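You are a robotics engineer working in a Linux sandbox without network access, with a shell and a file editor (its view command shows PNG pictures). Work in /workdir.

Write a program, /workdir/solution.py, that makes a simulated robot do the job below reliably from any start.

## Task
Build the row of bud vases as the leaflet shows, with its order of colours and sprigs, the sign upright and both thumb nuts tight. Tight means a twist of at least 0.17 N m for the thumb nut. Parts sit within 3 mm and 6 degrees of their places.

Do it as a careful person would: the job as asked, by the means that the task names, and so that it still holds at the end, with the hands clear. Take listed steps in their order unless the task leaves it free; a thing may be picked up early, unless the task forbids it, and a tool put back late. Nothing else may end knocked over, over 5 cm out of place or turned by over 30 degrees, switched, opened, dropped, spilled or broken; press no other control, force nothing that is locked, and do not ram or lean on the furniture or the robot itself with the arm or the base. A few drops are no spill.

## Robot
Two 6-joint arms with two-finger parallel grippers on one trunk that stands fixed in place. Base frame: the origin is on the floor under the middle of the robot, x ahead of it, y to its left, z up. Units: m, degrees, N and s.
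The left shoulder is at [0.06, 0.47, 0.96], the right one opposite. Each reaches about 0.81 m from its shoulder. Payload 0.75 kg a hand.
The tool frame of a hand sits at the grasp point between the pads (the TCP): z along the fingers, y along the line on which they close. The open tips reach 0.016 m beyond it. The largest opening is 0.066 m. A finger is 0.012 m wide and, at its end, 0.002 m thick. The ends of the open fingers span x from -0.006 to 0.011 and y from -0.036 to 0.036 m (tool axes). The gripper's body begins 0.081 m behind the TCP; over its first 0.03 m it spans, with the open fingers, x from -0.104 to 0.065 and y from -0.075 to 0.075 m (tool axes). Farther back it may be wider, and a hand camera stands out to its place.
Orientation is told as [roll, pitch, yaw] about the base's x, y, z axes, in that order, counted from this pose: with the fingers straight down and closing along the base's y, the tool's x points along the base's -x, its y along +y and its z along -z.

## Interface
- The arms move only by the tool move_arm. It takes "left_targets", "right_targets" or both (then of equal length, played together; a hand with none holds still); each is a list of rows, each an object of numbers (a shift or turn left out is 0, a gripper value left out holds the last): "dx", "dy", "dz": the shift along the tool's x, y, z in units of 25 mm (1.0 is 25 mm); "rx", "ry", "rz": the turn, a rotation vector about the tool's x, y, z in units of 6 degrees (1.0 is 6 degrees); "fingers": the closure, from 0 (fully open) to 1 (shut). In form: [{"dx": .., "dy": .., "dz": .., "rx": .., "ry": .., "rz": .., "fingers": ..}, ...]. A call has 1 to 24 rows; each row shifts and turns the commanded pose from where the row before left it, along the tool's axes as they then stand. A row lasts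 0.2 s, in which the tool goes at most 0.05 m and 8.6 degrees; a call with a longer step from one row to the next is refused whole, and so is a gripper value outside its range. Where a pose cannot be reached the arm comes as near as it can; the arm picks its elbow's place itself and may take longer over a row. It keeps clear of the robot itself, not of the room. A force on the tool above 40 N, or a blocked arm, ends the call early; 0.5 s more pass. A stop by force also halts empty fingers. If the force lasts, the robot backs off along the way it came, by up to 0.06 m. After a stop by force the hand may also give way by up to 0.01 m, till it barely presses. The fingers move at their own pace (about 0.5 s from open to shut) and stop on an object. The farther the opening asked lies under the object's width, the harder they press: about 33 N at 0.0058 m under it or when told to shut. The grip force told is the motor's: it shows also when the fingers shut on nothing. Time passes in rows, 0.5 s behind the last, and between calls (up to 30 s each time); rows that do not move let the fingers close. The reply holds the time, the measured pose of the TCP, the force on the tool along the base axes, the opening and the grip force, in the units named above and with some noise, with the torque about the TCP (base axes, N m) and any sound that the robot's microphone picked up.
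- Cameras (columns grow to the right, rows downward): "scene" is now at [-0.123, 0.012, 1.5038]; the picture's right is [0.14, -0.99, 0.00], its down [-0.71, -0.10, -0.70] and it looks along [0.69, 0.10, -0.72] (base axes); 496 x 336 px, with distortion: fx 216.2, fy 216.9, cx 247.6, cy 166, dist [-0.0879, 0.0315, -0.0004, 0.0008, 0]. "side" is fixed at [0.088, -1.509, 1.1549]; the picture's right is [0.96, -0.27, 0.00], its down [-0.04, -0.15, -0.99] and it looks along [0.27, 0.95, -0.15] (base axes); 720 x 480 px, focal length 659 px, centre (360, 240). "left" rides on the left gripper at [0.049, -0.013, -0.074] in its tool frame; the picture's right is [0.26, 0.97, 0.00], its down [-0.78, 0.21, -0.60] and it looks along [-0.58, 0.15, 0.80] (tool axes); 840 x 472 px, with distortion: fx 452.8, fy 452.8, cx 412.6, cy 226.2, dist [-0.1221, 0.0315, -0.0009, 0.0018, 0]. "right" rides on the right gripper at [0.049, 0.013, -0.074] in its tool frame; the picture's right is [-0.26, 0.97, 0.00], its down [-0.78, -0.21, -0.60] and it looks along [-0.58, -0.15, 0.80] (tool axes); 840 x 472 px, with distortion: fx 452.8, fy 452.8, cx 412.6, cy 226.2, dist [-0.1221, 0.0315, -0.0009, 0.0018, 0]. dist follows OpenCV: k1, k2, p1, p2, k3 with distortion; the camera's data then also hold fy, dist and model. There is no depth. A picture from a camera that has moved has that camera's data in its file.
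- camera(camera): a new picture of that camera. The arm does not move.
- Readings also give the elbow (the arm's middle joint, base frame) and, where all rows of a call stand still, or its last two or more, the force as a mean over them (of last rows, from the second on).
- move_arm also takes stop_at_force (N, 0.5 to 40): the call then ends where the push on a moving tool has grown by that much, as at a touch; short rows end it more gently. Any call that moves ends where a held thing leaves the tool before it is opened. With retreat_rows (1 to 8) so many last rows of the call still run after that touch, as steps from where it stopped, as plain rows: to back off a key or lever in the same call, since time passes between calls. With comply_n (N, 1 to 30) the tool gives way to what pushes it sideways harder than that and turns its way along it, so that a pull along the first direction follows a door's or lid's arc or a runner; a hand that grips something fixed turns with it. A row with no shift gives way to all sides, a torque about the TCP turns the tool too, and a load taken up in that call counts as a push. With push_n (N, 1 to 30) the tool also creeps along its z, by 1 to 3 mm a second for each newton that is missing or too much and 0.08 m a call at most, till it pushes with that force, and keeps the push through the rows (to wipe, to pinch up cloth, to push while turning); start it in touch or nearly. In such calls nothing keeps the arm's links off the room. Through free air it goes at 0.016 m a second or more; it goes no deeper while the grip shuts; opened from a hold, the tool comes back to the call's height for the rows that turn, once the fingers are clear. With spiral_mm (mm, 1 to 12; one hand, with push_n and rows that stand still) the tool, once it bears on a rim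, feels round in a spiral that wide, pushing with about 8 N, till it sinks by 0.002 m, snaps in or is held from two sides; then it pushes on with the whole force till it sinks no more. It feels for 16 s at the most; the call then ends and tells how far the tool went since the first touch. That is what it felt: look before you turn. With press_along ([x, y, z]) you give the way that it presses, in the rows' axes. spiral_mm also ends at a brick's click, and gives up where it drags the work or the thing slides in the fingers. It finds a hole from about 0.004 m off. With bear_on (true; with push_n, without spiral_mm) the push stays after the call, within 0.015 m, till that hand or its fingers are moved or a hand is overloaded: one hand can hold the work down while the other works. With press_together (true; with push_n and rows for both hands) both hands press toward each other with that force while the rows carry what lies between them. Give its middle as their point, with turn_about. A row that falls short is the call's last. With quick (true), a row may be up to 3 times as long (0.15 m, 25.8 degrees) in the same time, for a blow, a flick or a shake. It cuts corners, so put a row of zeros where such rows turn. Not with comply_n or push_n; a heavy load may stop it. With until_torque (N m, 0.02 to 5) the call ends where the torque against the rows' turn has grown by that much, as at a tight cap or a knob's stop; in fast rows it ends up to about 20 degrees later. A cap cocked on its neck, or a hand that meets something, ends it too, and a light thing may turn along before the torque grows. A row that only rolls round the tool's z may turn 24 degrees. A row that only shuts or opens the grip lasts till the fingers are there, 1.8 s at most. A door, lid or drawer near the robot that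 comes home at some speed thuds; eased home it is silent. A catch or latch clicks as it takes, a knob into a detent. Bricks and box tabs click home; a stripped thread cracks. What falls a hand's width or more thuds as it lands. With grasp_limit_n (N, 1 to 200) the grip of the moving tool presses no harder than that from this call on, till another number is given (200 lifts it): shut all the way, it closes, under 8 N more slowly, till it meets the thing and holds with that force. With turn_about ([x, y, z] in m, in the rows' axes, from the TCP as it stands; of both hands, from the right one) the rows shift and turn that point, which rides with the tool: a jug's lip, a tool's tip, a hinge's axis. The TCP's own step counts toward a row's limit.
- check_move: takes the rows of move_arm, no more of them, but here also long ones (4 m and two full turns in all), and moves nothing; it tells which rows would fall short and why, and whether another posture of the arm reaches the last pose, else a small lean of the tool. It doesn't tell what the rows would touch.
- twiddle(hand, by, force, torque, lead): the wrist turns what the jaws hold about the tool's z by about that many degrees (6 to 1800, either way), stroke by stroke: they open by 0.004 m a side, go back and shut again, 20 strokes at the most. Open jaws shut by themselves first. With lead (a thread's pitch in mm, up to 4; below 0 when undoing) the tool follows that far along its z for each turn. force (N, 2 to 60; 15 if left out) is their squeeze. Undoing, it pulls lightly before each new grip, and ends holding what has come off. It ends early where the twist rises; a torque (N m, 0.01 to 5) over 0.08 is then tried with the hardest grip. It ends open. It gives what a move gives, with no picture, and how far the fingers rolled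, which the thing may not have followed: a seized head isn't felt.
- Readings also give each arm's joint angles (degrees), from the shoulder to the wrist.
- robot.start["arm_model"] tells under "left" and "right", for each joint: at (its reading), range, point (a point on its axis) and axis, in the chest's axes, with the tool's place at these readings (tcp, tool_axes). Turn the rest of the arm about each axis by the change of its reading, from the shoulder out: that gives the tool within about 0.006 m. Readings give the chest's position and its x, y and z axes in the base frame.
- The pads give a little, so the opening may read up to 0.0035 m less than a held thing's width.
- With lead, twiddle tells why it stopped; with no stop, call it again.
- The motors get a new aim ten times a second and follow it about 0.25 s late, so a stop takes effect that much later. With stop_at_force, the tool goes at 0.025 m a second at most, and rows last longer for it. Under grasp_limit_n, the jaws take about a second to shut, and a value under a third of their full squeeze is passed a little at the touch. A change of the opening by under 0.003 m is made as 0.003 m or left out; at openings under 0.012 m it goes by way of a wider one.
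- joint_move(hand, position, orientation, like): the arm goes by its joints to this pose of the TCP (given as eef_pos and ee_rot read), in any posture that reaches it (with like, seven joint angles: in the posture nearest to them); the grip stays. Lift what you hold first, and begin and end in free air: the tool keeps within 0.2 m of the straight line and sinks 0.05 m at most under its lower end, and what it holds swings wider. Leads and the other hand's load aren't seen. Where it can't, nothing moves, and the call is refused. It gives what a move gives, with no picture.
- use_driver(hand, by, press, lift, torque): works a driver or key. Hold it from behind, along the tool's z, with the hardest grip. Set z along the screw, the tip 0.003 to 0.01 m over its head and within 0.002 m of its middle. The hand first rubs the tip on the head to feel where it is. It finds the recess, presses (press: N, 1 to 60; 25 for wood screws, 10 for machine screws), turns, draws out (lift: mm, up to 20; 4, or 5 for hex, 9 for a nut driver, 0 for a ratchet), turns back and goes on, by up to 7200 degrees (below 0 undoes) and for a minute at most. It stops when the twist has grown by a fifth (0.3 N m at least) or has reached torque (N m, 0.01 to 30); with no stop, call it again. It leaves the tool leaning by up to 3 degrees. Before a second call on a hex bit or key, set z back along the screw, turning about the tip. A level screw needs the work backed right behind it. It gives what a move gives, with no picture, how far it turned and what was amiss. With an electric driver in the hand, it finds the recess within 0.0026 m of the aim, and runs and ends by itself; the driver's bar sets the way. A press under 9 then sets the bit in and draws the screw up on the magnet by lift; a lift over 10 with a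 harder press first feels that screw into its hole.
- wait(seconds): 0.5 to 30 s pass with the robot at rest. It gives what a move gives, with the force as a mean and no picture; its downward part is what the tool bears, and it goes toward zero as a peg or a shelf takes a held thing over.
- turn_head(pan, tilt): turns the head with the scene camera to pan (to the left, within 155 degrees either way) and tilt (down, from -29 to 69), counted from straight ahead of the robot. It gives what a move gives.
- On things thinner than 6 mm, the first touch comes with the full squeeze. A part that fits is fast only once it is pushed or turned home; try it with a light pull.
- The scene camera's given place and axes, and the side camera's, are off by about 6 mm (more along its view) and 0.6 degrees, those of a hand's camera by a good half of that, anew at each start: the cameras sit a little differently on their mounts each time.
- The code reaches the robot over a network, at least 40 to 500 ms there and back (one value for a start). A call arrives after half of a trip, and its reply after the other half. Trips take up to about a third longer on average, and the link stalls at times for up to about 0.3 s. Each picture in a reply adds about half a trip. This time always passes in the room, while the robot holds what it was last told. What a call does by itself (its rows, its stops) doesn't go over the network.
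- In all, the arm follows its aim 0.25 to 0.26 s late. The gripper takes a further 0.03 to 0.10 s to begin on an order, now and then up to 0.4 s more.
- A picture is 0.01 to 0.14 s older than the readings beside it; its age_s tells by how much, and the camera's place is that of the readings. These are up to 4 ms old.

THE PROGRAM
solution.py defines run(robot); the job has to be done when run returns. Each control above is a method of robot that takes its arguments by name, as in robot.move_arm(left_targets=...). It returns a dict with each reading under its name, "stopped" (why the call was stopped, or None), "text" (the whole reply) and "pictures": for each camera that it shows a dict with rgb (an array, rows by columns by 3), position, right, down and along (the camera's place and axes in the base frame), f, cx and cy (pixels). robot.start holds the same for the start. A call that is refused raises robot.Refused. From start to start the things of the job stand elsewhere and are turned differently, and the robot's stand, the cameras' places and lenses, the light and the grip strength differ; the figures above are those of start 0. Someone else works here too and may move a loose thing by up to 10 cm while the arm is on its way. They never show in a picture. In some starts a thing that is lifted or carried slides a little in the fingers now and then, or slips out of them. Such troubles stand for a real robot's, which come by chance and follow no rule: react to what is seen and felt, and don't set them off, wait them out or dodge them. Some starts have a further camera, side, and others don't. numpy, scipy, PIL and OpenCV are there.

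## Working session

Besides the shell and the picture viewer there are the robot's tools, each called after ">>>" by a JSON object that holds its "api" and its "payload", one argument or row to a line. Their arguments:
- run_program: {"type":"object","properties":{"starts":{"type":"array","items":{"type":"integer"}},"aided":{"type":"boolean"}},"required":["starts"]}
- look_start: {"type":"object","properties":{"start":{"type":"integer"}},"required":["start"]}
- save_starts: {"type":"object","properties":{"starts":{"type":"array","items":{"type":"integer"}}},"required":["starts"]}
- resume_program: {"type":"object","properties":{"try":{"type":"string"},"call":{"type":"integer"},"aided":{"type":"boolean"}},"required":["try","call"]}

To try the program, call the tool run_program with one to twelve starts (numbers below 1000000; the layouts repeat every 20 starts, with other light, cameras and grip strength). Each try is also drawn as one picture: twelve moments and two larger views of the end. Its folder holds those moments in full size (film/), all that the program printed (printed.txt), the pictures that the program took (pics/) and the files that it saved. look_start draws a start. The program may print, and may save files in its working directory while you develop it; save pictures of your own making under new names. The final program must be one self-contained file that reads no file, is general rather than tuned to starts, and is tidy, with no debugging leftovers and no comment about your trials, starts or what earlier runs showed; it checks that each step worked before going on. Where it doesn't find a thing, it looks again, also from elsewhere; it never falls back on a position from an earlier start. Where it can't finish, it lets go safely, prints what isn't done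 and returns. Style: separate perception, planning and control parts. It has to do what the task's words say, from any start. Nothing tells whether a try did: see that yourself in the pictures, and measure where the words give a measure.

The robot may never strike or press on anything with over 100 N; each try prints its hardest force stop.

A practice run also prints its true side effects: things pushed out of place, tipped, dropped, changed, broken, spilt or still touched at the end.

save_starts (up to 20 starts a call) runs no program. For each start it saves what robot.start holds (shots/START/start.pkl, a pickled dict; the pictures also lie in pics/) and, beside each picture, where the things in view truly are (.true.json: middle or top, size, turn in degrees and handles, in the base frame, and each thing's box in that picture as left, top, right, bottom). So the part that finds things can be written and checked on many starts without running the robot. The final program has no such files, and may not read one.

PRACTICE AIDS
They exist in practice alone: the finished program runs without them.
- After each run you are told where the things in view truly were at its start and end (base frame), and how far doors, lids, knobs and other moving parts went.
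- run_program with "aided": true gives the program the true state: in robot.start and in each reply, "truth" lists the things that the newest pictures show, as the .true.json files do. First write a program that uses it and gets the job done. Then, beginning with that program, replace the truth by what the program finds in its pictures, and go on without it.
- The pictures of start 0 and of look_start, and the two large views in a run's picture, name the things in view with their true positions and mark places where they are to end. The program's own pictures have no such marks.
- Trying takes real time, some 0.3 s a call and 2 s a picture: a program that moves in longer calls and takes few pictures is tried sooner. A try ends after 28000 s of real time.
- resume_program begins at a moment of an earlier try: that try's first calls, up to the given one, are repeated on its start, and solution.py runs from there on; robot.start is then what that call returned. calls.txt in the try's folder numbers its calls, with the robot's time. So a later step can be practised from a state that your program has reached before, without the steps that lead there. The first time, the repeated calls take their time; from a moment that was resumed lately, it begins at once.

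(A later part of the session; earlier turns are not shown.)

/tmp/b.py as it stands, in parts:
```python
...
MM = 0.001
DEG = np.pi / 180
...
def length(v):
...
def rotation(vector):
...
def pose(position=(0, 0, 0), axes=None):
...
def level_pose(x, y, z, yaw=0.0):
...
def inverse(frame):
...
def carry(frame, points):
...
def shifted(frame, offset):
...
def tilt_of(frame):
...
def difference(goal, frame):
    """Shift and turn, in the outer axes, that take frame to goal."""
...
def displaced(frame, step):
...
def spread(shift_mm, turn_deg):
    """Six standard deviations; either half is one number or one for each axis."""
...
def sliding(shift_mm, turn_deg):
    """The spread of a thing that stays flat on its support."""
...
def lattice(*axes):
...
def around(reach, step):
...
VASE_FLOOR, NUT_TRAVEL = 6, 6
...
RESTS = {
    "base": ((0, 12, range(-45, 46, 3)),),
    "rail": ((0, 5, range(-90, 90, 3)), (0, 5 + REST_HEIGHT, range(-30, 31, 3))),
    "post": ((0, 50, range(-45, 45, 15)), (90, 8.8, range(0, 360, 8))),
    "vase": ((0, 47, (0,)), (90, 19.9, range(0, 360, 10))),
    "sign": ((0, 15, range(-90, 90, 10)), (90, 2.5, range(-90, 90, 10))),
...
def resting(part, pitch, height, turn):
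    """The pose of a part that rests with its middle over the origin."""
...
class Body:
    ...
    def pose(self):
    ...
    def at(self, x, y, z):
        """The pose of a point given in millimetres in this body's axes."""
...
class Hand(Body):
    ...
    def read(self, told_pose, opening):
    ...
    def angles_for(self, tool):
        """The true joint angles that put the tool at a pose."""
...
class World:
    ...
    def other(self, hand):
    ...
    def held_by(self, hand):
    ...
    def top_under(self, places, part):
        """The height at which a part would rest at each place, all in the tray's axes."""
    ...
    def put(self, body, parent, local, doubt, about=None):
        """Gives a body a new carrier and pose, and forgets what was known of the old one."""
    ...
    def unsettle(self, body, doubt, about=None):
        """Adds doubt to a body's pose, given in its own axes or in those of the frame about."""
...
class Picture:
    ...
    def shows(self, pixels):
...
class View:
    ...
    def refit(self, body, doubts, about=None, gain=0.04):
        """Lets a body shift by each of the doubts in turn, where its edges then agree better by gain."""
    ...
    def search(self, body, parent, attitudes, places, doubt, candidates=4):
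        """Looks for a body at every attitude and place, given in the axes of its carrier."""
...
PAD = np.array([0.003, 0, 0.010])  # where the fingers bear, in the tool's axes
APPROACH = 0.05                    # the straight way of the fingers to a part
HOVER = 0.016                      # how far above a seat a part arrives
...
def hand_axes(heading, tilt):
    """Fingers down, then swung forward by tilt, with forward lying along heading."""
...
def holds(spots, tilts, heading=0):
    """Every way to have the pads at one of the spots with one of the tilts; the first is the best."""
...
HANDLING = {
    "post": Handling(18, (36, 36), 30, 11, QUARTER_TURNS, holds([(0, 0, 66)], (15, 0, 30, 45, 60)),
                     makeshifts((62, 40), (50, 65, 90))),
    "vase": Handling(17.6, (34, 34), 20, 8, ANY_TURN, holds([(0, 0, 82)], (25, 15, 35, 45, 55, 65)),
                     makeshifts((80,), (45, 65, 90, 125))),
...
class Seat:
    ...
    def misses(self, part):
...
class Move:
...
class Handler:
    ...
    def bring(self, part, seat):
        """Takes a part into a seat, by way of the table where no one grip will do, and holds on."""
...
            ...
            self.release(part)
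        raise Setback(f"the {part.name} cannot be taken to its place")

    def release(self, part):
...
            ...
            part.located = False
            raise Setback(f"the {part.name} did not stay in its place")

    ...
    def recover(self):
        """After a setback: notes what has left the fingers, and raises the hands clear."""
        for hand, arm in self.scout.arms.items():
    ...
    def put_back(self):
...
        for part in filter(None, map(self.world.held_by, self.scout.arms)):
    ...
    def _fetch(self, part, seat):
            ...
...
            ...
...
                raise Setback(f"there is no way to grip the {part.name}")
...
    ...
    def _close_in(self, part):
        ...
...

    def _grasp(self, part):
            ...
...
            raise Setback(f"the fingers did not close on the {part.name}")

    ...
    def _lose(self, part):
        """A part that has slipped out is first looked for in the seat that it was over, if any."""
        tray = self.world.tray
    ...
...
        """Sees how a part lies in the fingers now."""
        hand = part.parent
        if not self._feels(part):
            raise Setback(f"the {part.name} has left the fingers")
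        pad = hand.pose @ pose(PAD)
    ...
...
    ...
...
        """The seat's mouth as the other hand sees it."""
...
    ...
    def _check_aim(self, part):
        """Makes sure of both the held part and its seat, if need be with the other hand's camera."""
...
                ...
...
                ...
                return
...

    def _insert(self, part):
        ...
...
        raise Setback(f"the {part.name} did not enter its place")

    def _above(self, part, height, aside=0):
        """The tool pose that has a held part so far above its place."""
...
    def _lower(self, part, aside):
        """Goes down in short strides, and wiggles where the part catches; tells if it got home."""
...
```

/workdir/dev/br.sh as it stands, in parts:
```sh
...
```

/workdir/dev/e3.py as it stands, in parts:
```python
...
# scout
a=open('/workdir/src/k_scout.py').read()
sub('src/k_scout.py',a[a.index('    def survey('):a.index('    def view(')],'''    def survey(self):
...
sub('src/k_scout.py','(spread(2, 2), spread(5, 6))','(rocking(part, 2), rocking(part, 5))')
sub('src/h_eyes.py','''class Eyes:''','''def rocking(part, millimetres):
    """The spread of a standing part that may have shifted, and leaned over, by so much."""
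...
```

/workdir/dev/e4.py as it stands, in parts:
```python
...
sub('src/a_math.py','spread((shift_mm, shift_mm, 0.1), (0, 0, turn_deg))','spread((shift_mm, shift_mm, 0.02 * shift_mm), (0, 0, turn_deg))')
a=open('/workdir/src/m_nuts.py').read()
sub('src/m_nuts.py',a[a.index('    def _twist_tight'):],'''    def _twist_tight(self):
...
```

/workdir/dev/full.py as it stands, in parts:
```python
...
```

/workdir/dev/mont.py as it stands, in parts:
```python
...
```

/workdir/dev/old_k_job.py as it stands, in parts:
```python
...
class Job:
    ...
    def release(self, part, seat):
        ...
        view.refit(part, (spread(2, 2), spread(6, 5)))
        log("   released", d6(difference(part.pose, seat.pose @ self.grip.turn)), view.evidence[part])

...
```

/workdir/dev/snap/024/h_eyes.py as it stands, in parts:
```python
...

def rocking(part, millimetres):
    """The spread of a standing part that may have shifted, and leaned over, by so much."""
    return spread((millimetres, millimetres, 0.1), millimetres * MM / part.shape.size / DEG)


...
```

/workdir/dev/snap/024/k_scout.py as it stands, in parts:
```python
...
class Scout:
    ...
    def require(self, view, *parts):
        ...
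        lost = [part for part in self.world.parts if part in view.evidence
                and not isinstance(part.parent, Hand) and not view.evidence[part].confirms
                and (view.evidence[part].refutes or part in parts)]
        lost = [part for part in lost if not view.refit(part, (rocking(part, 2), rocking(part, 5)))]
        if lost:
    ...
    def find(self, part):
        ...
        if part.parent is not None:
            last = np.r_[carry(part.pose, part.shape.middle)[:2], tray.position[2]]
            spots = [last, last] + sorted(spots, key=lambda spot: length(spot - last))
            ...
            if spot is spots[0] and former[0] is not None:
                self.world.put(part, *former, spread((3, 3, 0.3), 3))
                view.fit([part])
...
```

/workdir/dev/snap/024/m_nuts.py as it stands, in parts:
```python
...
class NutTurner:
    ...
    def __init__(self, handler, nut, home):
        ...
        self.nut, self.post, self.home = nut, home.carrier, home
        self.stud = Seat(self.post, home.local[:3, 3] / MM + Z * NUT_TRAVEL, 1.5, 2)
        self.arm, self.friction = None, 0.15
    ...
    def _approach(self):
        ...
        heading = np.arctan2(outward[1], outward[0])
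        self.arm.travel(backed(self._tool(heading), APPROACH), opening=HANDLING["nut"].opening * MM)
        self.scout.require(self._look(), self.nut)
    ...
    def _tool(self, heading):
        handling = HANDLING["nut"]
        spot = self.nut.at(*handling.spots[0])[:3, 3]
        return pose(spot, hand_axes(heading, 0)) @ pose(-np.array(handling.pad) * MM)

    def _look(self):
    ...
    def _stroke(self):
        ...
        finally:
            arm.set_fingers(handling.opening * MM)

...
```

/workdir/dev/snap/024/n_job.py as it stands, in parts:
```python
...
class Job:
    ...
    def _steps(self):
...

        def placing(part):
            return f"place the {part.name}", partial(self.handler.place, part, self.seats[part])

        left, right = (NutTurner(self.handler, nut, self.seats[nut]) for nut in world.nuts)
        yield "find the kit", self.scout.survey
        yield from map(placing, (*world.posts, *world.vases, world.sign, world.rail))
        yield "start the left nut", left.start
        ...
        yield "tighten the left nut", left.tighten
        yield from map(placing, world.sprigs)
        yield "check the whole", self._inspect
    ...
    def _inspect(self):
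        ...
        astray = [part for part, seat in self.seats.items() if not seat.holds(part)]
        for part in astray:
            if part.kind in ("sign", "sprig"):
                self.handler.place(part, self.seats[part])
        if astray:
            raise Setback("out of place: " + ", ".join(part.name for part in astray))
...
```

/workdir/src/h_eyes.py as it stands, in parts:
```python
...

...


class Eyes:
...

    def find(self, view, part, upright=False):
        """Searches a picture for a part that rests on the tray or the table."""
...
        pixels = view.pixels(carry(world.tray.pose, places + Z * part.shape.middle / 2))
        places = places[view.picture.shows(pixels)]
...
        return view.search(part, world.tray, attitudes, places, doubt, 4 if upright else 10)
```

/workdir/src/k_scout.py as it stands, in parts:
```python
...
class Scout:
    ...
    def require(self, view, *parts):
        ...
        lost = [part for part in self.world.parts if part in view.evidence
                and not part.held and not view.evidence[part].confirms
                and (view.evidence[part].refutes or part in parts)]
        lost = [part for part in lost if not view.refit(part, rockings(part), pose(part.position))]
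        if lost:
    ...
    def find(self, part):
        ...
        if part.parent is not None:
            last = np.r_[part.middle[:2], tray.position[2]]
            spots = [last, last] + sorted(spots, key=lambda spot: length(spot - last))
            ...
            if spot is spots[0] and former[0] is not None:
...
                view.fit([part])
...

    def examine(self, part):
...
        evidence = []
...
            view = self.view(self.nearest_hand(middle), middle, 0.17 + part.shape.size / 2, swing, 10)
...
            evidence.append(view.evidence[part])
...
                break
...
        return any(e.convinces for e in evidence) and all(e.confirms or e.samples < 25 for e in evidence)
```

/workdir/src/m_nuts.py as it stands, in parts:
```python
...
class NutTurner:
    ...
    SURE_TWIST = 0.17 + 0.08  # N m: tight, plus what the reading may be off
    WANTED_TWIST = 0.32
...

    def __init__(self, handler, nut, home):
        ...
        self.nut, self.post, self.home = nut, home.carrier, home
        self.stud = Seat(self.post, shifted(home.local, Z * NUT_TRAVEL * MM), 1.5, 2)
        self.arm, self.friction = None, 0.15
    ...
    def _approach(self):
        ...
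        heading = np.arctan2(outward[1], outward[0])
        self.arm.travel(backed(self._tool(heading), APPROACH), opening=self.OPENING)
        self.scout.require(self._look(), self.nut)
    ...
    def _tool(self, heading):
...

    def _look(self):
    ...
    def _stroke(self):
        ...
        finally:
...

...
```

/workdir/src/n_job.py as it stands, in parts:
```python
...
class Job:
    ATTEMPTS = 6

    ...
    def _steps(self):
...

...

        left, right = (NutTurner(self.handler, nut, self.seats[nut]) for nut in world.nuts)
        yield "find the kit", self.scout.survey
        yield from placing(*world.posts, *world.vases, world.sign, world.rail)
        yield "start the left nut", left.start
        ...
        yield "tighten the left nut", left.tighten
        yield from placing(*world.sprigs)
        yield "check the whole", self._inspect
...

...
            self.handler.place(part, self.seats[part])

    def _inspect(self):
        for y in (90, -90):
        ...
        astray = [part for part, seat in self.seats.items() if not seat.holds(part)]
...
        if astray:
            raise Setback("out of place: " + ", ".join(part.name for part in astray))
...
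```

```bash
cd /workdir
cat > src/l_handler.py <<'E'
# =====================================================================================
# Skills: picking parts up and setting them in their seats
# =====================================================================================

class Handler:
    def __init__(self, scout):
        self.scout, self.world = scout, scout.world
        self.planner, self.eyes = scout.planner, scout.eyes
        self.move, self.origin = None, None

    @property
    def arm(self):
        return self.scout.arms[self.move.hand]

    def place(self, part, seat):
        if part.held or not seat.holds(part):
            self.bring(part, seat)
            self.release(part)

    def bring(self, part, seat):
        """Takes a part into a seat, by way of the table where no one grip will do, and holds on."""
        if not part.held:
            self.put_back()
        for _ in range(6):
            if not part.held:
                self._fetch(part, seat)
            self._insert(part)
            if self.move.seat is seat:
                return
            self.release(part)
        raise Setback(f"the {part.name} cannot be taken to its place")

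    def release(self, part):
        """Lets go, draws the hand back and sees that the part stays."""
        arm, seat = self.arm, self.move.seat
        self.let_go(part)
        arm.slide(backed(arm.hand.pose, APPROACH))
        if part.kind == "sprig":
            self.world.unsettle(part, spread((2, 2, 0), (5, 5, 0)), part.at(0, 0, 60))
        view = self.eyes.track(arm.hand)
        seen = view.refit(part, (sliding(3, 3), spread(2, 2), spread(6, 5)), pose(part.position), 0.08)
        log("   released", d6(difference(part.pose, seat.pose @ self.move.turn)), ev(view, part))
        if HANDLING[part.kind].slim or not (seen and seat.holds(part)):
            view = self._second_view()
            self.scout.require(view, *([] if seen and view.evidence[part].samples < 25 else [part]))
            log("   second", d6(difference(part.pose, seat.pose @ self.move.turn)), ev(view, part))
        if seat.depth and not seat.holds(part):
            part.located = False
            raise Setback(f"the {part.name} did not stay in its place")

    def let_go(self, part):
        seat, home = self.move.seat, self.move.seat.local @ self.move.turn
        self.arm.set_fingers(HANDLING[part.kind].openings[1] * MM)
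        if not seat.depth:
            home[:2, 3] = carry(inverse(seat.carrier.pose), part.position)[:2]
        doubt = spread((0.8, 0.8, 0.3), (0.5, 0.5 + abs(seat.lean) / DEG / 2, 1))
        self.world.put(part, seat.carrier, home, doubt)

    def recover(self):
        """After a setback: notes what has left the fingers, and raises the hands clear."""
        for hand, arm in self.scout.arms.items():
            part = self.world.held_by(hand)
            if part and not self._feels(part):
                self._lose(part)
                part = None
            if not part and hand.opening < 0.01:
                arm.set_fingers(0.012)
            if self.planner.room(hand, [hand.pose], 0.01) < 0.01:
                arm.slide(shifted(hand.pose, Z * self.planner.rise(part)) if part
                          else backed(hand.pose, APPROACH))

    def put_back(self):
        """Empties the hands."""
        for part in filter(None, map(self.world.held_by, self.scout.arms)):
            self._replan(part, self.origin)
            try:
                self._insert(part)
            except Setback:
                if not self._feels(part) or self.move.seat.misses(part)[1] > 0.01:
                    raise
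                self._lower(part, 0)
            self.release(part)

    def wiggle(self, part, aside, radius, force):
        tool = self._above(part, self.move.seat.misses(part)[0] - MM, aside)
        path, reach = [], np.abs(HANDLING[part.kind].feet).max() * MM
        for angle in np.linspace(0, 4 * np.pi, 13)[1:]:
            turn = 0.7 * np.sin(1.5 * angle) / reach if reach else 0
            step = np.array([np.cos(angle), np.sin(angle), 0, 0, 0, turn]) * np.sin(angle / 4)
            path.append(self.arm.hand.angles_for(displaced(tool, step * radius)))
        self.arm.follow(path, push=-Z * force)

    def _fetch(self, part, seat):
        try:
            # From where the hand takes the sign, its camera sees only the sign's edge.
            if part is self.world.sign and not self.scout.examine(part):
                raise Setback("the sign is not where it was")
            self.origin = self.planner.origin(part)
            move = self.planner.next_move(part, self.origin, seat)
            if move is None:
                raise Setback(f"there is no way to grip the {part.name}")
            self.move = move
            log(part.name, move.hand.side, "tilt", round(180 - tilt_of(move.tool) / DEG), mm(carry(move.tool, PAD)), mm(part.position), "" if move.seat is seat else "via table")
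            self._close_in(part)
            self._grasp(part)
        except Setback:
            part.located = False
            raise
        self._lift(part)

    def _close_in(self, part):
        arm, expected = self.scout.use(self.move.hand), part.local @ self.move.tool
        arm.travel(backed(part.pose @ self.move.tool, APPROACH),
                   opening=max(HANDLING[part.kind].openings[0], 40) * MM)
        view = self.eyes.track(arm.hand)
        if part is self.world.sign:
            self.scout.require(view)
            return
        if view.evidence[part].edges < 0.6:
            view.refit(part, rockings(part), pose(part.position), 0.15)
        self.scout.require(view, part)
        if length(difference(part.local @ self.move.tool, expected)[:3]) > 6 * MM:
            log("   MOVED", d6(difference(part.local @ self.move.tool, expected)))
            raise Setback(f"the {part.name} is not quite where it was")

    def _grasp(self, part):
        arm, tool, handling = self.arm, self.move.tool, HANDLING[part.kind]
        if handling.slim:
            arm.set_fingers(handling.openings[0] * MM)
            arm.slide(backed(part.pose @ tool, 0.015))
        arm.slide(part.pose @ tool)
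        self.scout.require(self.eyes.look(arm.hand))
        arm.settle(part.pose @ tool, 0.9 * MM)
        arm.set_fingers(handling.shut * MM, handling.force)
        if not self._feels(part):
            log("   opening", arm.hand.opening)
            arm.set_fingers(max(handling.openings[0] * MM, arm.hand.opening + 0.008))
            raise Setback(f"the fingers did not close on the {part.name}")

    def _lift(self, part):
        hand = self.move.hand
        self.world.put(part, hand, inverse(hand.pose) @ part.pose, spread(0.7, (0.7, 1, 1.5)),
                       hand.pose @ pose(PAD))
        self._check_hold(part)
        upward = part.pose[:3, 2] if tilt_of(part.pose) < 10 * DEG else Z
        self.arm.slide(shifted(hand.pose, (self.origin.depth + HOVER) * upward), 0.006)
        self._check_hold(part)
        self._allow_for_slip(part)

    def _feels(self, part):
        handling, opening = HANDLING[part.kind], self.move.hand.opening / MM
        return max(handling.shut + 0.5, handling.width - 4) < opening < handling.width + 2.5

    def _lose(self, part):
        """A part that has slipped out is first looked for in the seat that it was over, if any."""
        tray = self.world.tray
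        place = tray, inverse(tray.pose) @ part.pose
        for seat, turn in ((self.origin, np.eye(4)), (self.move.seat, self.move.turn)):
            if seat.misses(part)[1] < 8 * MM:
                place = seat.carrier, seat.local @ turn
        self.world.put(part, *place, np.zeros(6))
        part.located = False

    def _check_hold(self, part, second_view=None):
        """Sees how a part lies in the fingers now."""
        hand = part.parent
        if not self._feels(part):
            raise Setback(f"the {part.name} has left the fingers")
        pad = hand.pose @ pose(PAD)
        self.world.unsettle(part, spread(0.2, 0.2), pad)
        view = second_view or self.eyes.track(hand)
        if second_view or not HANDLING[part.kind].slim:
            view.refit(part, (spread((2, 0.3, 2), (1, 3, 1)), spread((6, 0.5, 6), (2, 10, 2))), pad)
        log("   hold", hand.opening, d6(difference(part.local @ self.move.tool @ pose(PAD), pose(PAD))), ev(view, part, self.move.seat.carrier))
        return view

    def _allow_for_slip(self, part):
        """Plans anew for a part that has slid or swung in the fingers; tells whether it had to."""
        slip = difference(inverse(part.local) @ pose(PAD), self.move.tool @ pose(PAD))
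        if slip[2] > HANDLING[part.kind].play * MM:
            return self._replan(part, self.origin)
        return length(slip[3:]) > 8 * DEG and self._replan(part, self.move.seat, self.origin)

    def _replan(self, part, *seats):
        move = self.planner.set_down(part, seats)
        log("REPLAN", move and (move.seat is self.move.seat, move.seat is self.origin))
        self.move = move or self.move
        return move is not None

    def _second_view(self, swing=0):
        """The seat's mouth as the other hand sees it."""
        mouth = self.move.seat.pose[:3, 3] + Z * (self.move.seat.depth + 0.01)
        return self.scout.view(self.world.other(self.move.hand), mouth, 0.24, swing, 25)

    def _check_aim(self, part):
        """Makes sure of both the held part and its seat, if need be with the other hand's camera."""
        carrier, view = self.move.seat.carrier, self._check_hold(part)
        seat_seen = view.evidence[carrier].confirms or carrier not in self.world.parts
        if HANDLING[part.kind].slim or not (seat_seen and view.evidence[part].confirms):
            self.world.unsettle(part, spread((0.7, 0.3, 0.7), (0.7, 1.8, 0.7)),
                                part.parent.pose @ pose(PAD))
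            views = (self._check_hold(part, self._second_view(swing)) for swing in (0, 30, -30))
            view = next((view for view in views if view.evidence[part].confirms), None)
            if view is None:
                self._replan(part)
                raise Setback(f"the {part.name} is not seen in the fingers")
        self.scout.require(view, *([] if seat_seen else [carrier]))

    def _hover(self, part):
        for _ in range(3):
            self.scout.use(self.move.hand).travel(self._above(part, self.move.seat.depth + HOVER))
            self._check_aim(part)
            if not self._allow_for_slip(part):
                return
        raise Setback(f"the {part.name} keeps shifting in the fingers")

    def _insert(self, part):
        arm, feet = self.arm, np.array(HANDLING[part.kind].feet) * MM
        self._hover(part)
        for attempt in range(8):
            seat = self.move.seat
            aside = rotation(Z * attempt * 2.4) @ X * 0.5 * MM * np.sqrt(max(attempt - 1, 0))
            arm.settle(self._above(part, seat.depth + 3 * MM, aside), min(seat.slack / 2.7, 2 * MM),
                       carry(part.local, feet))
            if self._lower(part, aside) and seat.force:
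                arm.press(seat.force)
            self.world.unsettle(self.world.base, sliding(0.5, 0.2))
            self._check_hold(part, self._second_view() if part is self.world.sign else None)
            log("   in", mm(seat.misses(part)))
            if seat.holds(part) and seat.misses(part)[0] < seat.slack:
                return
            arm.slide(self._above(part, seat.depth + 6 * MM), 5 * MM, push=np.zeros(3))
            self._check_aim(part)
            if self._allow_for_slip(part):
                self._hover(part)
        self._replan(part, self.origin)
        raise Setback(f"the {part.name} did not enter its place")

    def _above(self, part, height, aside=0):
        """The tool pose that has a held part so far above its place."""
        return shifted(self.move.seat.entry @ self.move.turn, Z * height + aside) @ inverse(part.local)

    def _lower(self, part, aside):
        """Goes down in short strides, and wiggles where the part catches; tells if it got home."""
        seat, stalls = self.move.seat, 0
        while (height := seat.misses(part)[0]) > 1.8 * MM and stalls < 2:
            log("   at", mm(seat.misses(part)))
            clear = 12 * MM < height < seat.depth - 12 * MM
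            stride = min(0.03, height - 7 * MM) if clear else 5.5 * MM
            goal = max(height - stride, -MM)
            self.arm.slide(self._above(part, goal, aside), stride / 2.5, push=np.zeros(3))
            if seat.misses(part)[0] > max(goal + 2 * MM + stride / 10, 1.8 * MM):
                log("   wiggle", mm(seat.misses(part)))
                self.wiggle(part, aside, (1.3 + 0.7 * stalls) * MM, min(2 + stalls, seat.force))
            stalls = stalls + 1 if seat.misses(part)[0] > height - MM else 0
        return stalls < 2
E
cat > dev/e2.py <<'E'
from sub import sub
sub('src/h_eyes.py','''def rocking(part, millimetres):
    """The spread of a standing part that may have shifted, and leaned over, by so much."""
    return spread((millimetres, millimetres, 0.1), millimetres * MM / part.shape.size / DEG)
''','''def rockings(part):
    """Spreads of a part that may have shifted on its support, and leaned over, by a little."""
    return [spread((by, by, 0.1), by * MM / max(part.shape.size, 0.04) / DEG) for by in (2, 5)]
''')
s=open('/workdir/src/h_eyes.py').read()
a=s.index('    def find(self, view')
s=s[:a]+'''    def find(self, view, part, upright=False):
        """Searches a picture for a part that rests on the tray or the table."""
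        world, step = self.world, 0.008 if part.kind in ("base", "rail") else 0.003
        attitudes = [resting(part, pitch, height, turn) for pitch, height, turns in RESTS[part.kind]
                     if pitch == 0 or not upright for turn in turns]
        places = lattice(np.arange(-0.34, 0.2, step), around(0.55 - part.shape.size, step), (0,))
        pixels = view.pixels(carry(world.tray.pose, places + Z * part.shape.middle / 2))
        places = places[view.picture.shows(pixels)]
        if not upright:
            places[:, 2] = world.top_under(places, part)
        doubt = spread(6, 5) if part.kind == "sprig" else sliding(2 * step / MM, 4)
        return view.search(part, world.tray, attitudes, places, doubt, 4 if upright else 10)
'''
open('/workdir/src/h_eyes.py','w').write(s)
sub('src/k_scout.py','''and not isinstance(part.parent, Hand) and not''','''and not part.held and not''')
sub('src/k_scout.py','''view.refit(part, (rocking(part, 2), rocking(part, 5)))]''','''view.refit(part, rockings(part), pose(part.position))]''')
sub('src/k_scout.py','''np.r_[carry(part.pose, part.shape.middle)[:2]''','''np.r_[part.middle[:2]''')
sub('src/k_scout.py','''self.world.put(part, *former, spread((3, 3, 0.3), 3))''','''self.world.put(part, *former, rockings(part)[0], pose(part.position))''')
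s=open('/workdir/src/k_scout.py').read()
a=s.index('    def examine(')
s=s[:a]+'''    def examine(self, part):
        """Looks at a part closely from three sides; tells whether it is really there."""
        evidence = []
        for swing in (-35, 35, 0):
            middle = part.middle
            self.world.unsettle(part, sliding(0.4, 0.4), pose(middle))
            view = self.view(self.nearest_hand(middle), middle, 0.17 + part.shape.size / 2, swing, 10)
            if view.evidence[part].edges < 0.65:
                view.refit(part, (sliding(3, 4), *rockings(part), spread(5, 8)), pose(middle), 0.12)
            evidence.append(view.evidence[part])
            if evidence[-1].refutes:
                break
        log("examined", part.name, d6(difference(part.pose, np.eye(4))), [(e.samples, round(e.edges, 2), round(e.colour, 2)) for e in evidence])
        return any(e.convinces for e in evidence) and all(e.confirms or e.samples < 25 for e in evidence)
'''
open('/workdir/src/k_scout.py','w').write(s)
sub('src/m_nuts.py','''Seat(self.post, home.local[:3, 3] / MM + Z * NUT_TRAVEL, 1.5, 2)''','''Seat(self.post, shifted(home.local, Z * NUT_TRAVEL * MM), 1.5, 2)''')
sub('src/m_nuts.py','''opening=HANDLING["nut"].opening * MM''','''opening=self.OPENING''')
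sub('src/m_nuts.py','''arm.set_fingers(handling.opening * MM)''','''arm.set_fingers(self.OPENING)''')
sub('src/m_nuts.py','''    WANTED_TWIST = 0.32
''','''    WANTED_TWIST = 0.32
    OPENING = HANDLING["nut"].openings[0] * MM
''')
sub('src/m_nuts.py','''        handling = HANDLING["nut"]
        spot = self.nut.at(*handling.spots[0])[:3, 3]
        return pose(spot, hand_axes(heading, 0)) @ pose(-np.array(handling.pad) * MM)
''','''        foot = self.nut.middle - self.nut.shape.middle
        return level_pose(*foot, heading) @ HANDLING["nut"].holds[0].tool
''')
sub('src/n_job.py','''        def placing(part):
            return f"place the {part.name}", partial(self.handler.place, part, self.seats[part])
''','''        def placing(*parts):
            for k, part in enumerate(parts):
                yield f"place the {part.name}", partial(self._place, parts[:k + 1])
''')
sub('src/n_job.py','''map(placing, (*world.posts, *world.vases, world.sign, world.rail))''','''placing(*world.posts, *world.vases, world.sign, world.rail)''')
sub('src/n_job.py','''map(placing, world.sprigs)''','''placing(*world.sprigs)''')
sub('src/n_job.py','''    def _inspect(self):''','''    def _place(self, parts):
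        """Places those of the parts that are not, or no longer, in their seats."""
        for part in parts:
            self.handler.place(part, self.seats[part])

    def _inspect(self):''')
sub('src/n_job.py','''        for part in astray:
            if part.kind in ("sign", "sprig"):
                self.handler.place(part, self.seats[part])
''','''        self._place([part for part in astray if part.kind in ("sign", "sprig")])
''')
E
cd dev; python3 e2.py; grep -n "isinstance\|rocking(\|\.grip\b" ../src/*.py; cd ..; cp dev/full.py solution.py; python3 dev/build.py /tmp/b.py
```

```text
../src/e_world.py:33:        return isinstance(self.parent, Hand)
2238 lines
```

```bash
cd /workdir/dev; python3 - <<'E'
from sub import sub
sub('src/l_handler.py','''                self._replan(part)
''','''                self._replan(part, *({self.origin} - {self.move.seat}))
''')
sub('src/n_job.py','ATTEMPTS = 6','ATTEMPTS = 9')
E
cat > hs.py <<'E'
"""hs.py runs... : evidence statistics of 'hold'/'released'/'second' lines by kind and camera"""
import glob,re,sys,collections,numpy as np
R=collections.defaultdict(list)
for run in sys.argv[1:]:
  for f in glob.glob(f'/workdir/runs/{run}_start*/log.txt'):
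    side=cam=None
    for l in open(f):
        if m:=re.match(r'\S.* (left|right) tilt',l): side=m[1][0]
        if m:=re.match(r'  v(\d+) #\d+ (\w)',l): cam=m[2];k=m[1]
        if m:=re.match(r'   (hold|released|second) .*?\) (\w+):(\d+),(\d+),(\d+)',l): R[m[2],m[1],'own' if cam==side else 'other'].append([*map(int,m.groups()[2:]),f.split('start')[1].split('/')[0]+':'+k])
for k,v in sorted(R.items()):
    a=np.array([x[:3] for x in v]);bad=[x for x in v if x[0]<12 or x[1]<=60-.6*min(x[2],33)]
    print(*k,len(v),'min',a.min(0),'med',np.median(a,0).astype(int),'unconf',len(bad),bad[:4])
E
python3 hs.py 022 024
```

```text
nut hold other 14 min [ 3 26 50] med [ 6 76 50] unconf 11 [[7, 48, 50, '4:112'], [5, 51, 50, '4:124'], [3, 85, 50, '8:114'], [5, 66, 50, '5:141']]
nut hold own 108 min [80 55 28] med [90 79 55] unconf 0 []
nut released own 5 min [99 79 92] med [101  83  98] unconf 0 []
post hold own 192 min [111  66  42] med [135  80  58] unconf 0 []
post released own 27 min [122  68  46] med [130  79  63] unconf 0 []
rail hold other 1 min [471  82  83] med [471  82  83] unconf 0 []
rail hold own 44 min [96 70 26] med [254  84  60] unconf 0 []
rail released own 6 min [193  74  51] med [215  78  57] unconf 0 []
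sign hold other 36 min [31 54 50] med [64 79 82] unconf 0 []
sign hold own 90 min [42 66 38] med [68 83 75] unconf 0 []
sign released own 10 min [67 72 25] med [87 81 84] unconf 0 []
sprig hold other 50 min [80 22 24] med [100  86  84] unconf 1 [[100, 22, 24, '14:160']]
sprig hold own 190 min [0 0 7] med [61 85 73] unconf 1 [[0, 0, 7, '17:171']]
sprig released own 15 min [0 0 6] med [58 77 75] unconf 2 [[50, 19, 9, '14:162'], [0, 0, 6, '17:172']]
vase hold other 15 min [86 75 73] med [90 78 83] unconf 0 []
vase hold own 366 min [78 70 51] med [105  83  80] unconf 0 []
vase released own 54 min [73 74 78] med [90 83 85] unconf 0 []
```

```bash
cd /workdir/dev; python3 - <<'E'
from sub import sub
sub('src/l_handler.py','''        if HANDLING[part.kind].slim or not (seat_seen and view.evidence[part].confirms):
''','''        part_seen = view.evidence[part].confirms and not HANDLING[part.kind].slim
        if not (seat_seen and part_seen):
''')
sub('src/l_handler.py','''for view in views if view.evidence[part].confirms), None)''','''for view in views if part_seen or view.evidence[part].confirms), None)''')
E
cd ..; mkdir -p dev/snap/025; cp src/*.py dev/snap/025/; cat solution.py
```

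```text
import sys; sys.path.insert(0,'/workdir/dev')
from H import *
def run(robot): main(robot,lambda j:j.run())
```

>>> {"api": "run_program", "payload": {
  "starts": [4,11,15]
}}

```text
start 4: the program ran to its end; ended at 1847 s after 822 calls; force stops 0; side effects: none; picture: runs/025_start4/film.png
truly, at the start (base frame, m): vase stand base middle [0.457, 0.022, 0.761], turned -90.0 degrees; square post middle [0.492, -0.243, 0.799], turned -90.0 degrees; square post middle [0.492, -0.323, 0.799], turned -90.0 degrees; red bud vase middle [0.582, 0.277, 0.796], turned -90.0 degrees; money plant sprig middle [0.656, -0.235, 0.835], turned -90.0 degrees; orange bud vase middle [0.497, 0.277, 0.796], turned -40.0 degrees; yellow silk flower middle [0.58, -0.231, 0.824], turned -90.0 degrees; white bud vase middle [0.582, 0.342, 0.796], turned 10.0 degrees; money plant sprig middle [0.656, -0.295, 0.835], turned -90.0 degrees; green bud vase middle [0.497, 0.407, 0.796], turned 60.0 degrees; yellow silk flower middle [0.58, -0.291, 0.824], turned -90.0 degrees; blue bud vase middle [0.582, 0.407, 0.796], turned 110.0 degrees; money plant sprig middle [0.656, -0.355, 0.835], turned -90.0 degrees; purple bud vase middle [0.497, 0.342, 0.796], turned 160.0 degrees; yellow silk flower middle [0.58, -0.351, 0.824], turned -90.0 degrees; neck rail middle [0.587, 0.022, 0.768], turned -90.0 degrees
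truly, at the end (base frame, m): vase stand base middle [0.456, 0.022, 0.761], turned -90.0 degrees; square post middle [0.468, 0.199, 0.805], turned 89.0 degrees; square post middle [0.467, -0.156, 0.805], turned -92.0 degrees; red bud vase middle [0.468, 0.157, 0.811], turned -138.0 degrees; money plant sprig middle [0.468, -0.068, 0.856], turned -98.0 degrees; orange bud vase middle [0.468, 0.102, 0.811], turned -72.0 degrees; yellow silk flower middle [0.467, -0.11, 0.845], turned -90.0 degrees; white bud vase middle [0.468, 0.049, 0.811], turned -36.0 degrees; money plant sprig middle [0.471, 0.046, 0.856], turned -99.0 degrees; green bud vase middle [0.467, -0.005, 0.811], turned 52.0 degrees; yellow silk flower middle [0.47, -0.006, 0.845], turned -161.0 degrees; blue bud vase middle [0.467, -0.059, 0.811], turned 97.0 degrees; money plant sprig middle [0.466, 0.15, 0.856], turned -134.0 degrees; purple bud vase middle [0.467, -0.113, 0.811], turned -171.0 degrees; yellow silk flower middle [0.47, 0.103, 0.845], turned -170.0 degrees; neck rail middle [0.468, 0.021, 0.843], turned -90.0 degrees
nut tightened to 0.37 N m
nut tightened to 0.26 N m
done

start 11: the program ran to its end; ended at 2240 s after 996 calls; force stops 0; side effects: none; picture: runs/025_start11/film.png
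truly, at the start (base frame, m): vase stand base middle [0.45, 0.024, 0.761], turned -90.0 degrees; square post middle [0.486, -0.241, 0.799], turned -90.0 degrees; square post middle [0.486, -0.321, 0.799], turned -90.0 degrees; red bud vase middle [0.575, 0.279, 0.796], turned -90.0 degrees; money plant sprig middle [0.65, -0.233, 0.835], turned -90.0 degrees; orange bud vase middle [0.49, 0.279, 0.796], turned -40.0 degrees; yellow silk flower middle [0.574, -0.228, 0.824], turned -90.0 degrees; white bud vase middle [0.575, 0.344, 0.796], turned 10.0 degrees; money plant sprig middle [0.65, -0.293, 0.835], turned -90.0 degrees; green bud vase middle [0.49, 0.409, 0.796], turned 60.0 degrees; yellow silk flower middle [0.574, -0.288, 0.824], turned -90.0 degrees; blue bud vase middle [0.575, 0.409, 0.796], turned 110.0 degrees; money plant sprig middle [0.65, -0.353, 0.835], turned -90.0 degrees; purple bud vase middle [0.49, 0.344, 0.796], turned 160.0 degrees; yellow silk flower middle [0.574, -0.348, 0.824], turned -90.0 degrees; neck rail middle [0.58, 0.024, 0.768], turned -90.0 degrees
truly, at the end (base frame, m): vase stand base middle [0.45, 0.024, 0.761], turned -90.0 degrees; square post middle [0.462, 0.202, 0.805], turned 88.0 degrees; square post middle [0.462, -0.153, 0.805], turned -91.0 degrees; red bud vase middle [0.462, 0.159, 0.811], turned -113.0 degrees; money plant sprig middle [0.466, -0.06, 0.856], turned -97.0 degrees; orange bud vase middle [0.462, 0.106, 0.811], turned -136.0 degrees; yellow silk flower middle [0.465, -0.11, 0.845], turned -95.0 degrees; white bud vase middle [0.461, 0.052, 0.811], turned -23.0 degrees; money plant sprig middle [0.465, 0.046, 0.856], turned -96.0 degrees; green bud vase middle [0.462, -0.003, 0.811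], turned 48.0 degrees; yellow silk flower middle [0.464, -0.003, 0.845], turned -165.0 degrees; blue bud vase middle [0.462, -0.056, 0.811], turned 82.0 degrees; money plant sprig middle [0.462, 0.153, 0.856], turned -135.0 degrees; purple bud vase middle [0.462, -0.111, 0.811], turned 155.0 degrees; yellow silk flower middle [0.464, 0.104, 0.845], turned -169.0 degrees; neck rail middle [0.462, 0.024, 0.843], turned -90.0 degrees
place the orange vase: the left arm was stopped: stopped in row 8 (left hand): the held thing left the tool; the commanded pose is now the measured one
nut tightened to 0.36 N m
nut tightened to 0.33 N m
place the flower sprig: the fingers did not close on the flower sprig
done

start 15: the program ran to its end; ended at 2003 s after 839 calls; force stops 0; side effects: none; picture: runs/025_start15/film.png
truly, at the start (base frame, m): vase stand base middle [0.457, 0.022, 0.761], turned -90.0 degrees; square post middle [0.492, -0.243, 0.799], turned -90.0 degrees; square post middle [0.492, -0.323, 0.799], turned -90.0 degrees; red bud vase middle [0.582, 0.277, 0.796], turned -90.0 degrees; money plant sprig middle [0.656, -0.235, 0.835], turned -90.0 degrees; orange bud vase middle [0.497, 0.277, 0.796], turned -40.0 degrees; yellow silk flower middle [0.58, -0.23, 0.824], turned -90.0 degrees; white bud vase middle [0.582, 0.342, 0.796], turned 10.0 degrees; money plant sprig middle [0.656, -0.295, 0.835], turned -90.0 degrees; green bud vase middle [0.497, 0.407, 0.796], turned 60.0 degrees; yellow silk flower middle [0.58, -0.29, 0.824], turned -90.0 degrees; blue bud vase middle [0.582, 0.407, 0.796], turned 110.0 degrees; money plant sprig middle [0.656, -0.355, 0.835], turned -90.0 degrees; purple bud vase middle [0.497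, 0.342, 0.796], turned 160.0 degrees; yellow silk flower middle [0.58, -0.35, 0.824], turned -90.0 degrees; neck rail middle [0.587, 0.022, 0.768], turned -90.0 degrees
truly, at the end (base frame, m): vase stand base middle [0.456, 0.022, 0.761], turned -90.0 degrees; square post middle [0.468, 0.199, 0.805], turned 88.0 degrees; square post middle [0.468, -0.156, 0.805], turned -92.0 degrees; red bud vase middle [0.469, 0.157, 0.811], turned -117.0 degrees; money plant sprig middle [0.472, -0.065, 0.856], turned -88.0 degrees; orange bud vase middle [0.468, 0.102, 0.811], turned -68.0 degrees; yellow silk flower middle [0.467, -0.116, 0.845], turned -85.0 degrees; white bud vase middle [0.468, 0.048, 0.811], turned -48.0 degrees; money plant sprig middle [0.469, 0.04, 0.856], turned -92.0 degrees; green bud vase middle [0.467, -0.005, 0.811], turned -32.0 degrees; yellow silk flower middle [0.47, -0.006, 0.845], turned -158.0 degrees; blue bud vase middle [0.468, -0.059, 0.811], turned 20.0 degrees; money plant sprig middle [0.465, 0.149, 0.856], turned -128.0 degrees; purple bud vase middle [0.467, -0.113, 0.811], turned 40.0 degrees; yellow silk flower middle [0.465, 0.103, 0.845], turned -170.0 degrees; neck rail middle [0.468, 0.021, 0.843], turned -90.0 degrees
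nut tightened to 0.34 N m
nut tightened to 0.32 N m
done
```

```bash
cd /workdir; dev/br.sh 025
```

```text
--- /workdir/runs/025_start11
agreements [0.81 0.78 0.75 0.82 0.81]
agreements [0.8  0.81 0.77 0.85 0.84]
#144 move_arm stopped in row 8 (left hand): the held thing left the tool; the commanded pose is now the measured one {}
SETBACK place the orange vase the left arm was stopped: stopped in row 8 (left hand): the held thing left the tool; the commanded pose is now the measured one 144
examined orange vase (459.4 294.5 768.6)(113.2 25.5 -113.2) [(132, 0.84, 0.83), (148, 0.81, 0.82), (150, 0.8, 0.8)]
examined sign (403.9 344.1 748.8)(0.1 -1.3 0.3) [(111, 0.77, 0.66), (116, 0.76, 0.91), (111, 0.81, 0.86)]
      twists [0.   0.09 0.21 0.18 0.3  0.28 0.28 0.2  0.27 0.3  0.36] 0.0222
      twists [0.   0.2  0.21 0.23 0.16 0.17 0.23 0.13 0.18 0.15 0.13 0.11 0.16 0.18 0.08 0.14 0.08 0.12 0.1  0.08 0.06 0.08 0.11 0.11 0.06] 0.0222
      twists [0.   0.15 0.19 0.28 0.31 0.17 0.28 0.3  0.31 0.3  0.31 0.21 0.33] 0.0222
   opening 0.0021
SETBACK place the flower sprig the fingers did not close on the flower sprig 889
examined flower sprig (576.7 -291.9 748.8)(-3.5 -2.3 0.1) [(92, 0.86, 0.92), (96, 0.86, 0.85), (95, 0.87, 0.98)]
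end call 996 t 2239.8
--- /workdir/runs/025_start15
agreements [0.83 0.81 0.78 0.85 0.83]
agreements [0.81 0.82 0.79 0.87 0.85]
examined sign (405.7 340.3 747.9)(-0.0 -0.9 -0.1) [(111, 0.78, 0.64), (112, 0.8, 0.91), (112, 0.84, 0.85)]
      twists [0.   0.06 0.12 0.21 0.17 0.2  0.2  0.21 0.25 0.27 0.26 0.26 0.3  0.34] 0.0221
      twists [0.   0.09 0.18 0.14 0.18 0.18 0.23 0.2  0.24 0.23 0.18 0.26 0.22 0.32 0.29 0.2  0.21 0.24 0.21 0.21 0.2  0.18 0.18 0.18 0.21] 0.0231
end call 839 t 2002.9
--- /workdir/runs/025_start4
agreements [0.79 0.77 0.74 0.83 0.81]
agreements [0.77 0.78 0.75 0.84 0.82]
examined sign (413.0 339.8 749.2)(0.1 -1.4 -0.0) [(111, 0.78, 0.63), (115, 0.74, 0.92), (112, 0.82, 0.87)]
      twists [0.   0.14 0.23 0.3  0.29 0.31 0.29 0.37] 0.0221
      twists [0.   0.23 0.2  0.26 0.22 0.24] 0.0224
end call 822 t 1846.8
```

```bash
cd /workdir; grep -n -B14 -A16 "opening 0.0021" runs/025_start11/log.txt | cut -c1-170; grep -A14 "^rail" runs/025_start4/log.txt | grep -v "  v"| cut -c1-150
```

```text
478-   at (42.1 0.6)
479-   at (12.2 0.3)
480-   at (7.1 0.4)
481-  v194 #871 r 
482-   hold 0.0036 (-1.9 0.1 0.8)(-0.2 2.4 -0.0) sprig:26,83,43 vase:43,79,50
483-   in (0.8 1.0)
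484-  v195 #874 r 
485-   released (2.9 2.6 -0.0)(4.2 -3.2 -0.0) sprig:95,81,71
486-  v196 #876 l 
487-   second (-1.8 1.4 -0.4)(2.5 2.9 0.2) sprig:39,82,75
488-== s3 call 876 t 1944.0
489-flower sprig right tilt 45 (0.0 0.0 108.0) (576.3 -290.9 749.0) 
490-  v197 #882 r 
491-  v198 #886 r 
492:   opening 0.0021
493-SETBACK place the flower sprig the fingers did not close on the flower sprig 889
494-== x889 call 889 t 1982.2
495-  v199 #893 r 
496-  v200 #898 l 
497-  v201 #903 r 
498-  v202 #905 r 
499-  v203 #908 r 
500-  v204 #910 r 
501-examined flower sprig (576.7 -291.9 748.8)(-3.5 -2.3 0.1) [(92, 0.86, 0.92), (96, 0.86, 0.85), (95, 0.87, 0.98)]
502-flower sprig right tilt 45 (0.0 0.0 108.0) (576.7 -291.9 748.8) 
503-  v205 #913 r 
504-  v206 #917 r 
505-  v207 #925 r 
506-   hold 0.0039 (-3.3 0.8 2.4)(-0.2 -0.2 -0.6) sprig:66,79,98 vase:9,47,85
507-  v208 #927 r 
508-   hold 0.0036 (-3.3 0.4 2.4)(-0.1 -0.2 -0.5) sprig:61,88,55 vase:31,63,58
rail left tilt 45 (0.0 70.0 8.0) (586.9 19.0 763.1) 
   hold 0.0374 (0.8 -0.1 0.9)(-0.1 0.1 -0.1) rail:255,86,74 base:84,79,50
   hold 0.0374 (0.8 -0.1 0.9)(-0.1 0.1 -0.1) rail:255,86,62 base:115,78,54
   hold 0.0374 (0.8 -0.1 0.9)(-0.1 0.2 -0.1) rail:255,83,38 base:27,89,36
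   at (23.3 1.9)
   at (18.8 1.2)
   at (15.7 0.9)
   at (10.7 1.6)
   at (7.1 1.6)
   at (3.0 0.4)
```

```bash
cd /workdir; dev/mv.sh 025 11 0.9 2 197 198 205 206; grep -E "^(886|887|888|889|924|925) " runs/025_start11/text.txt | grep -oE "^[0-9]+ \w+|right_grip_width: [0-9.]+|right_grasp_force: [0-9.]+" | tr '\n' ' '; echo; grep -h -A5 "sprig right tilt" runs/025_start*/log.txt runs/024_start*/log.txt | grep hold | cut -c1-70
```

```text
886 camera 887 move_arm right_grip_width: 0.0135 right_grasp_force: 0.2 888 move_arm right_grip_width: 0.0021 right_grasp_force: 25.5 889 move_arm right_grip_width: 0.0141 right_grasp_force: 0.0 924 move_arm right_grip_width: 0.0039 right_grasp_force: 7.6 925 camera 
   hold 0.0027 (-0.3 0.3 0.6)(-0.4 -0.1 -0.4) sprig:46,78,67 vase:6,26
   hold 0.0033 (-1.0 0.1 0.2)(0.1 -0.0 -0.2) sprig:56,89,53 vase:18,83
   hold 0.0033 (-1.2 0.6 2.0)(0.1 -0.4 0.1) sprig:55,85,92 vase:0,0,50
   hold 0.0036 (-1.7 -0.0 0.1)(-0.1 -0.1 -0.2) sprig:50,90,36 vase:1,7
   hold 0.0039 (-3.3 0.8 2.4)(-0.2 -0.2 -0.6) sprig:66,79,98 vase:9,47
   hold 0.0033 (-1.8 0.6 1.2)(0.3 -0.4 -0.1) sprig:60,87,91 vase:19,84
   hold 0.0034 (1.0 0.2 -0.4)(-0.2 0.6 -0.8) sprig:52,87,71 vase:16,81
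   hold 0.0034 (-0.2 0.0 0.3)(0.3 -0.0 -0.3) sprig:59,90,85 vase:25,78
   hold 0.0035 (1.5 -0.1 1.8)(0.4 -0.0 -0.2) sprig:61,88,88 vase:19,87
   hold 0.0034 (-1.1 -0.1 -0.7)(-0.1 -0.0 -0.8) sprig:51,90,83 vase:4,
   hold 0.0034 (-2.3 0.3 2.2)(-0.1 0.1 -0.2) sprig:61,90,99 vase:2,41,
   hold 0.0034 (-1.8 0.7 1.2)(-0.0 -0.4 -0.5) sprig:61,89,89 vase:33,8
   hold 0.0031 (0.4 -0.0 1.1)(0.4 0.2 -0.2) sprig:60,80,69 vase:15,53,
   hold 0.0035 (2.3 0.4 0.8)(0.3 -0.0 -0.0) sprig:69,87,55 vase:11,35,
   hold 0.0034 (-1.1 0.6 1.6)(0.3 -0.1 -0.3) sprig:70,82,70 vase:0,0,5
   hold 0.0035 (0.9 -0.0 -0.1)(0.2 0.0 -0.2) sprig:60,86,52 vase:17,66
   hold 0.0028 (-1.6 0.7 1.4)(-0.2 -0.1 -1.1) sprig:74,81,91 vase:25,6
   hold 0.0036 (-1.6 0.7 0.1)(-0.2 -0.1 -0.9) sprig:76,86,89 vase:24,8
   hold 0.0032 (2.2 -0.0 1.0)(-0.0 0.1 -0.5) sprig:61,81,74 vase:16,59
   hold 0.0032 (-3.2 -0.2 4.2)(1.4 -9.3 -1.6) sprig:85,86,92 vase:17,8
   hold 0.0032 (-0.4 0.4 2.5)(-0.1 -1.9 -0.3) sprig:75,82,91 vase:0,0,
   hold 0.0028 (-0.3 -0.2 -0.4)(-0.0 0.1 -0.3) sprig:61,85,79 vase:16,
   hold 0.0028 (0.5 -0.7 -0.2)(0.0 -0.1 0.1) sprig:67,86,91 vase:11,74
   hold 0.0032 (-2.2 0.3 1.4)(0.0 -2.5 -0.7) sprig:77,83,93 vase:17,80
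   hold 0.0034 (-1.0 -0.2 2.0)(0.1 -1.5 0.3) sprig:51,80,86 vase:17,63
   hold 0.0028 (-0.5 -0.2 8.2)(1.3 -13.3 -1.2) sprig:72,83,96 vase:7,3
   hold 0.0028 (-2.3 -1.2 4.1)(0.9 -6.5 -1.4) sprig:66,84,68 vase:13,7
   hold 0.0036 (-3.3 -0.6 1.9)(0.9 -7.2 -1.3) sprig:85,87,67 vase:24,7
   hold 0.0036 (-2.2 -0.5 3.0)(1.0 -7.6 -0.8) sprig:83,89,70 vase:1,89
   hold 0.0032 (-0.3 -0.1 -0.4)(0.3 0.0 -0.2) sprig:62,89,73 vase:17,6
   hold 0.0032 (-1.2 -0.1 1.3)(0.0 -2.2 -0.2) sprig:77,83,88 vase:26,6
   hold 0.0032 (-0.2 -0.1 2.0)(0.5 -11.8 -1.4) sprig:85,88,83 vase:28,
```

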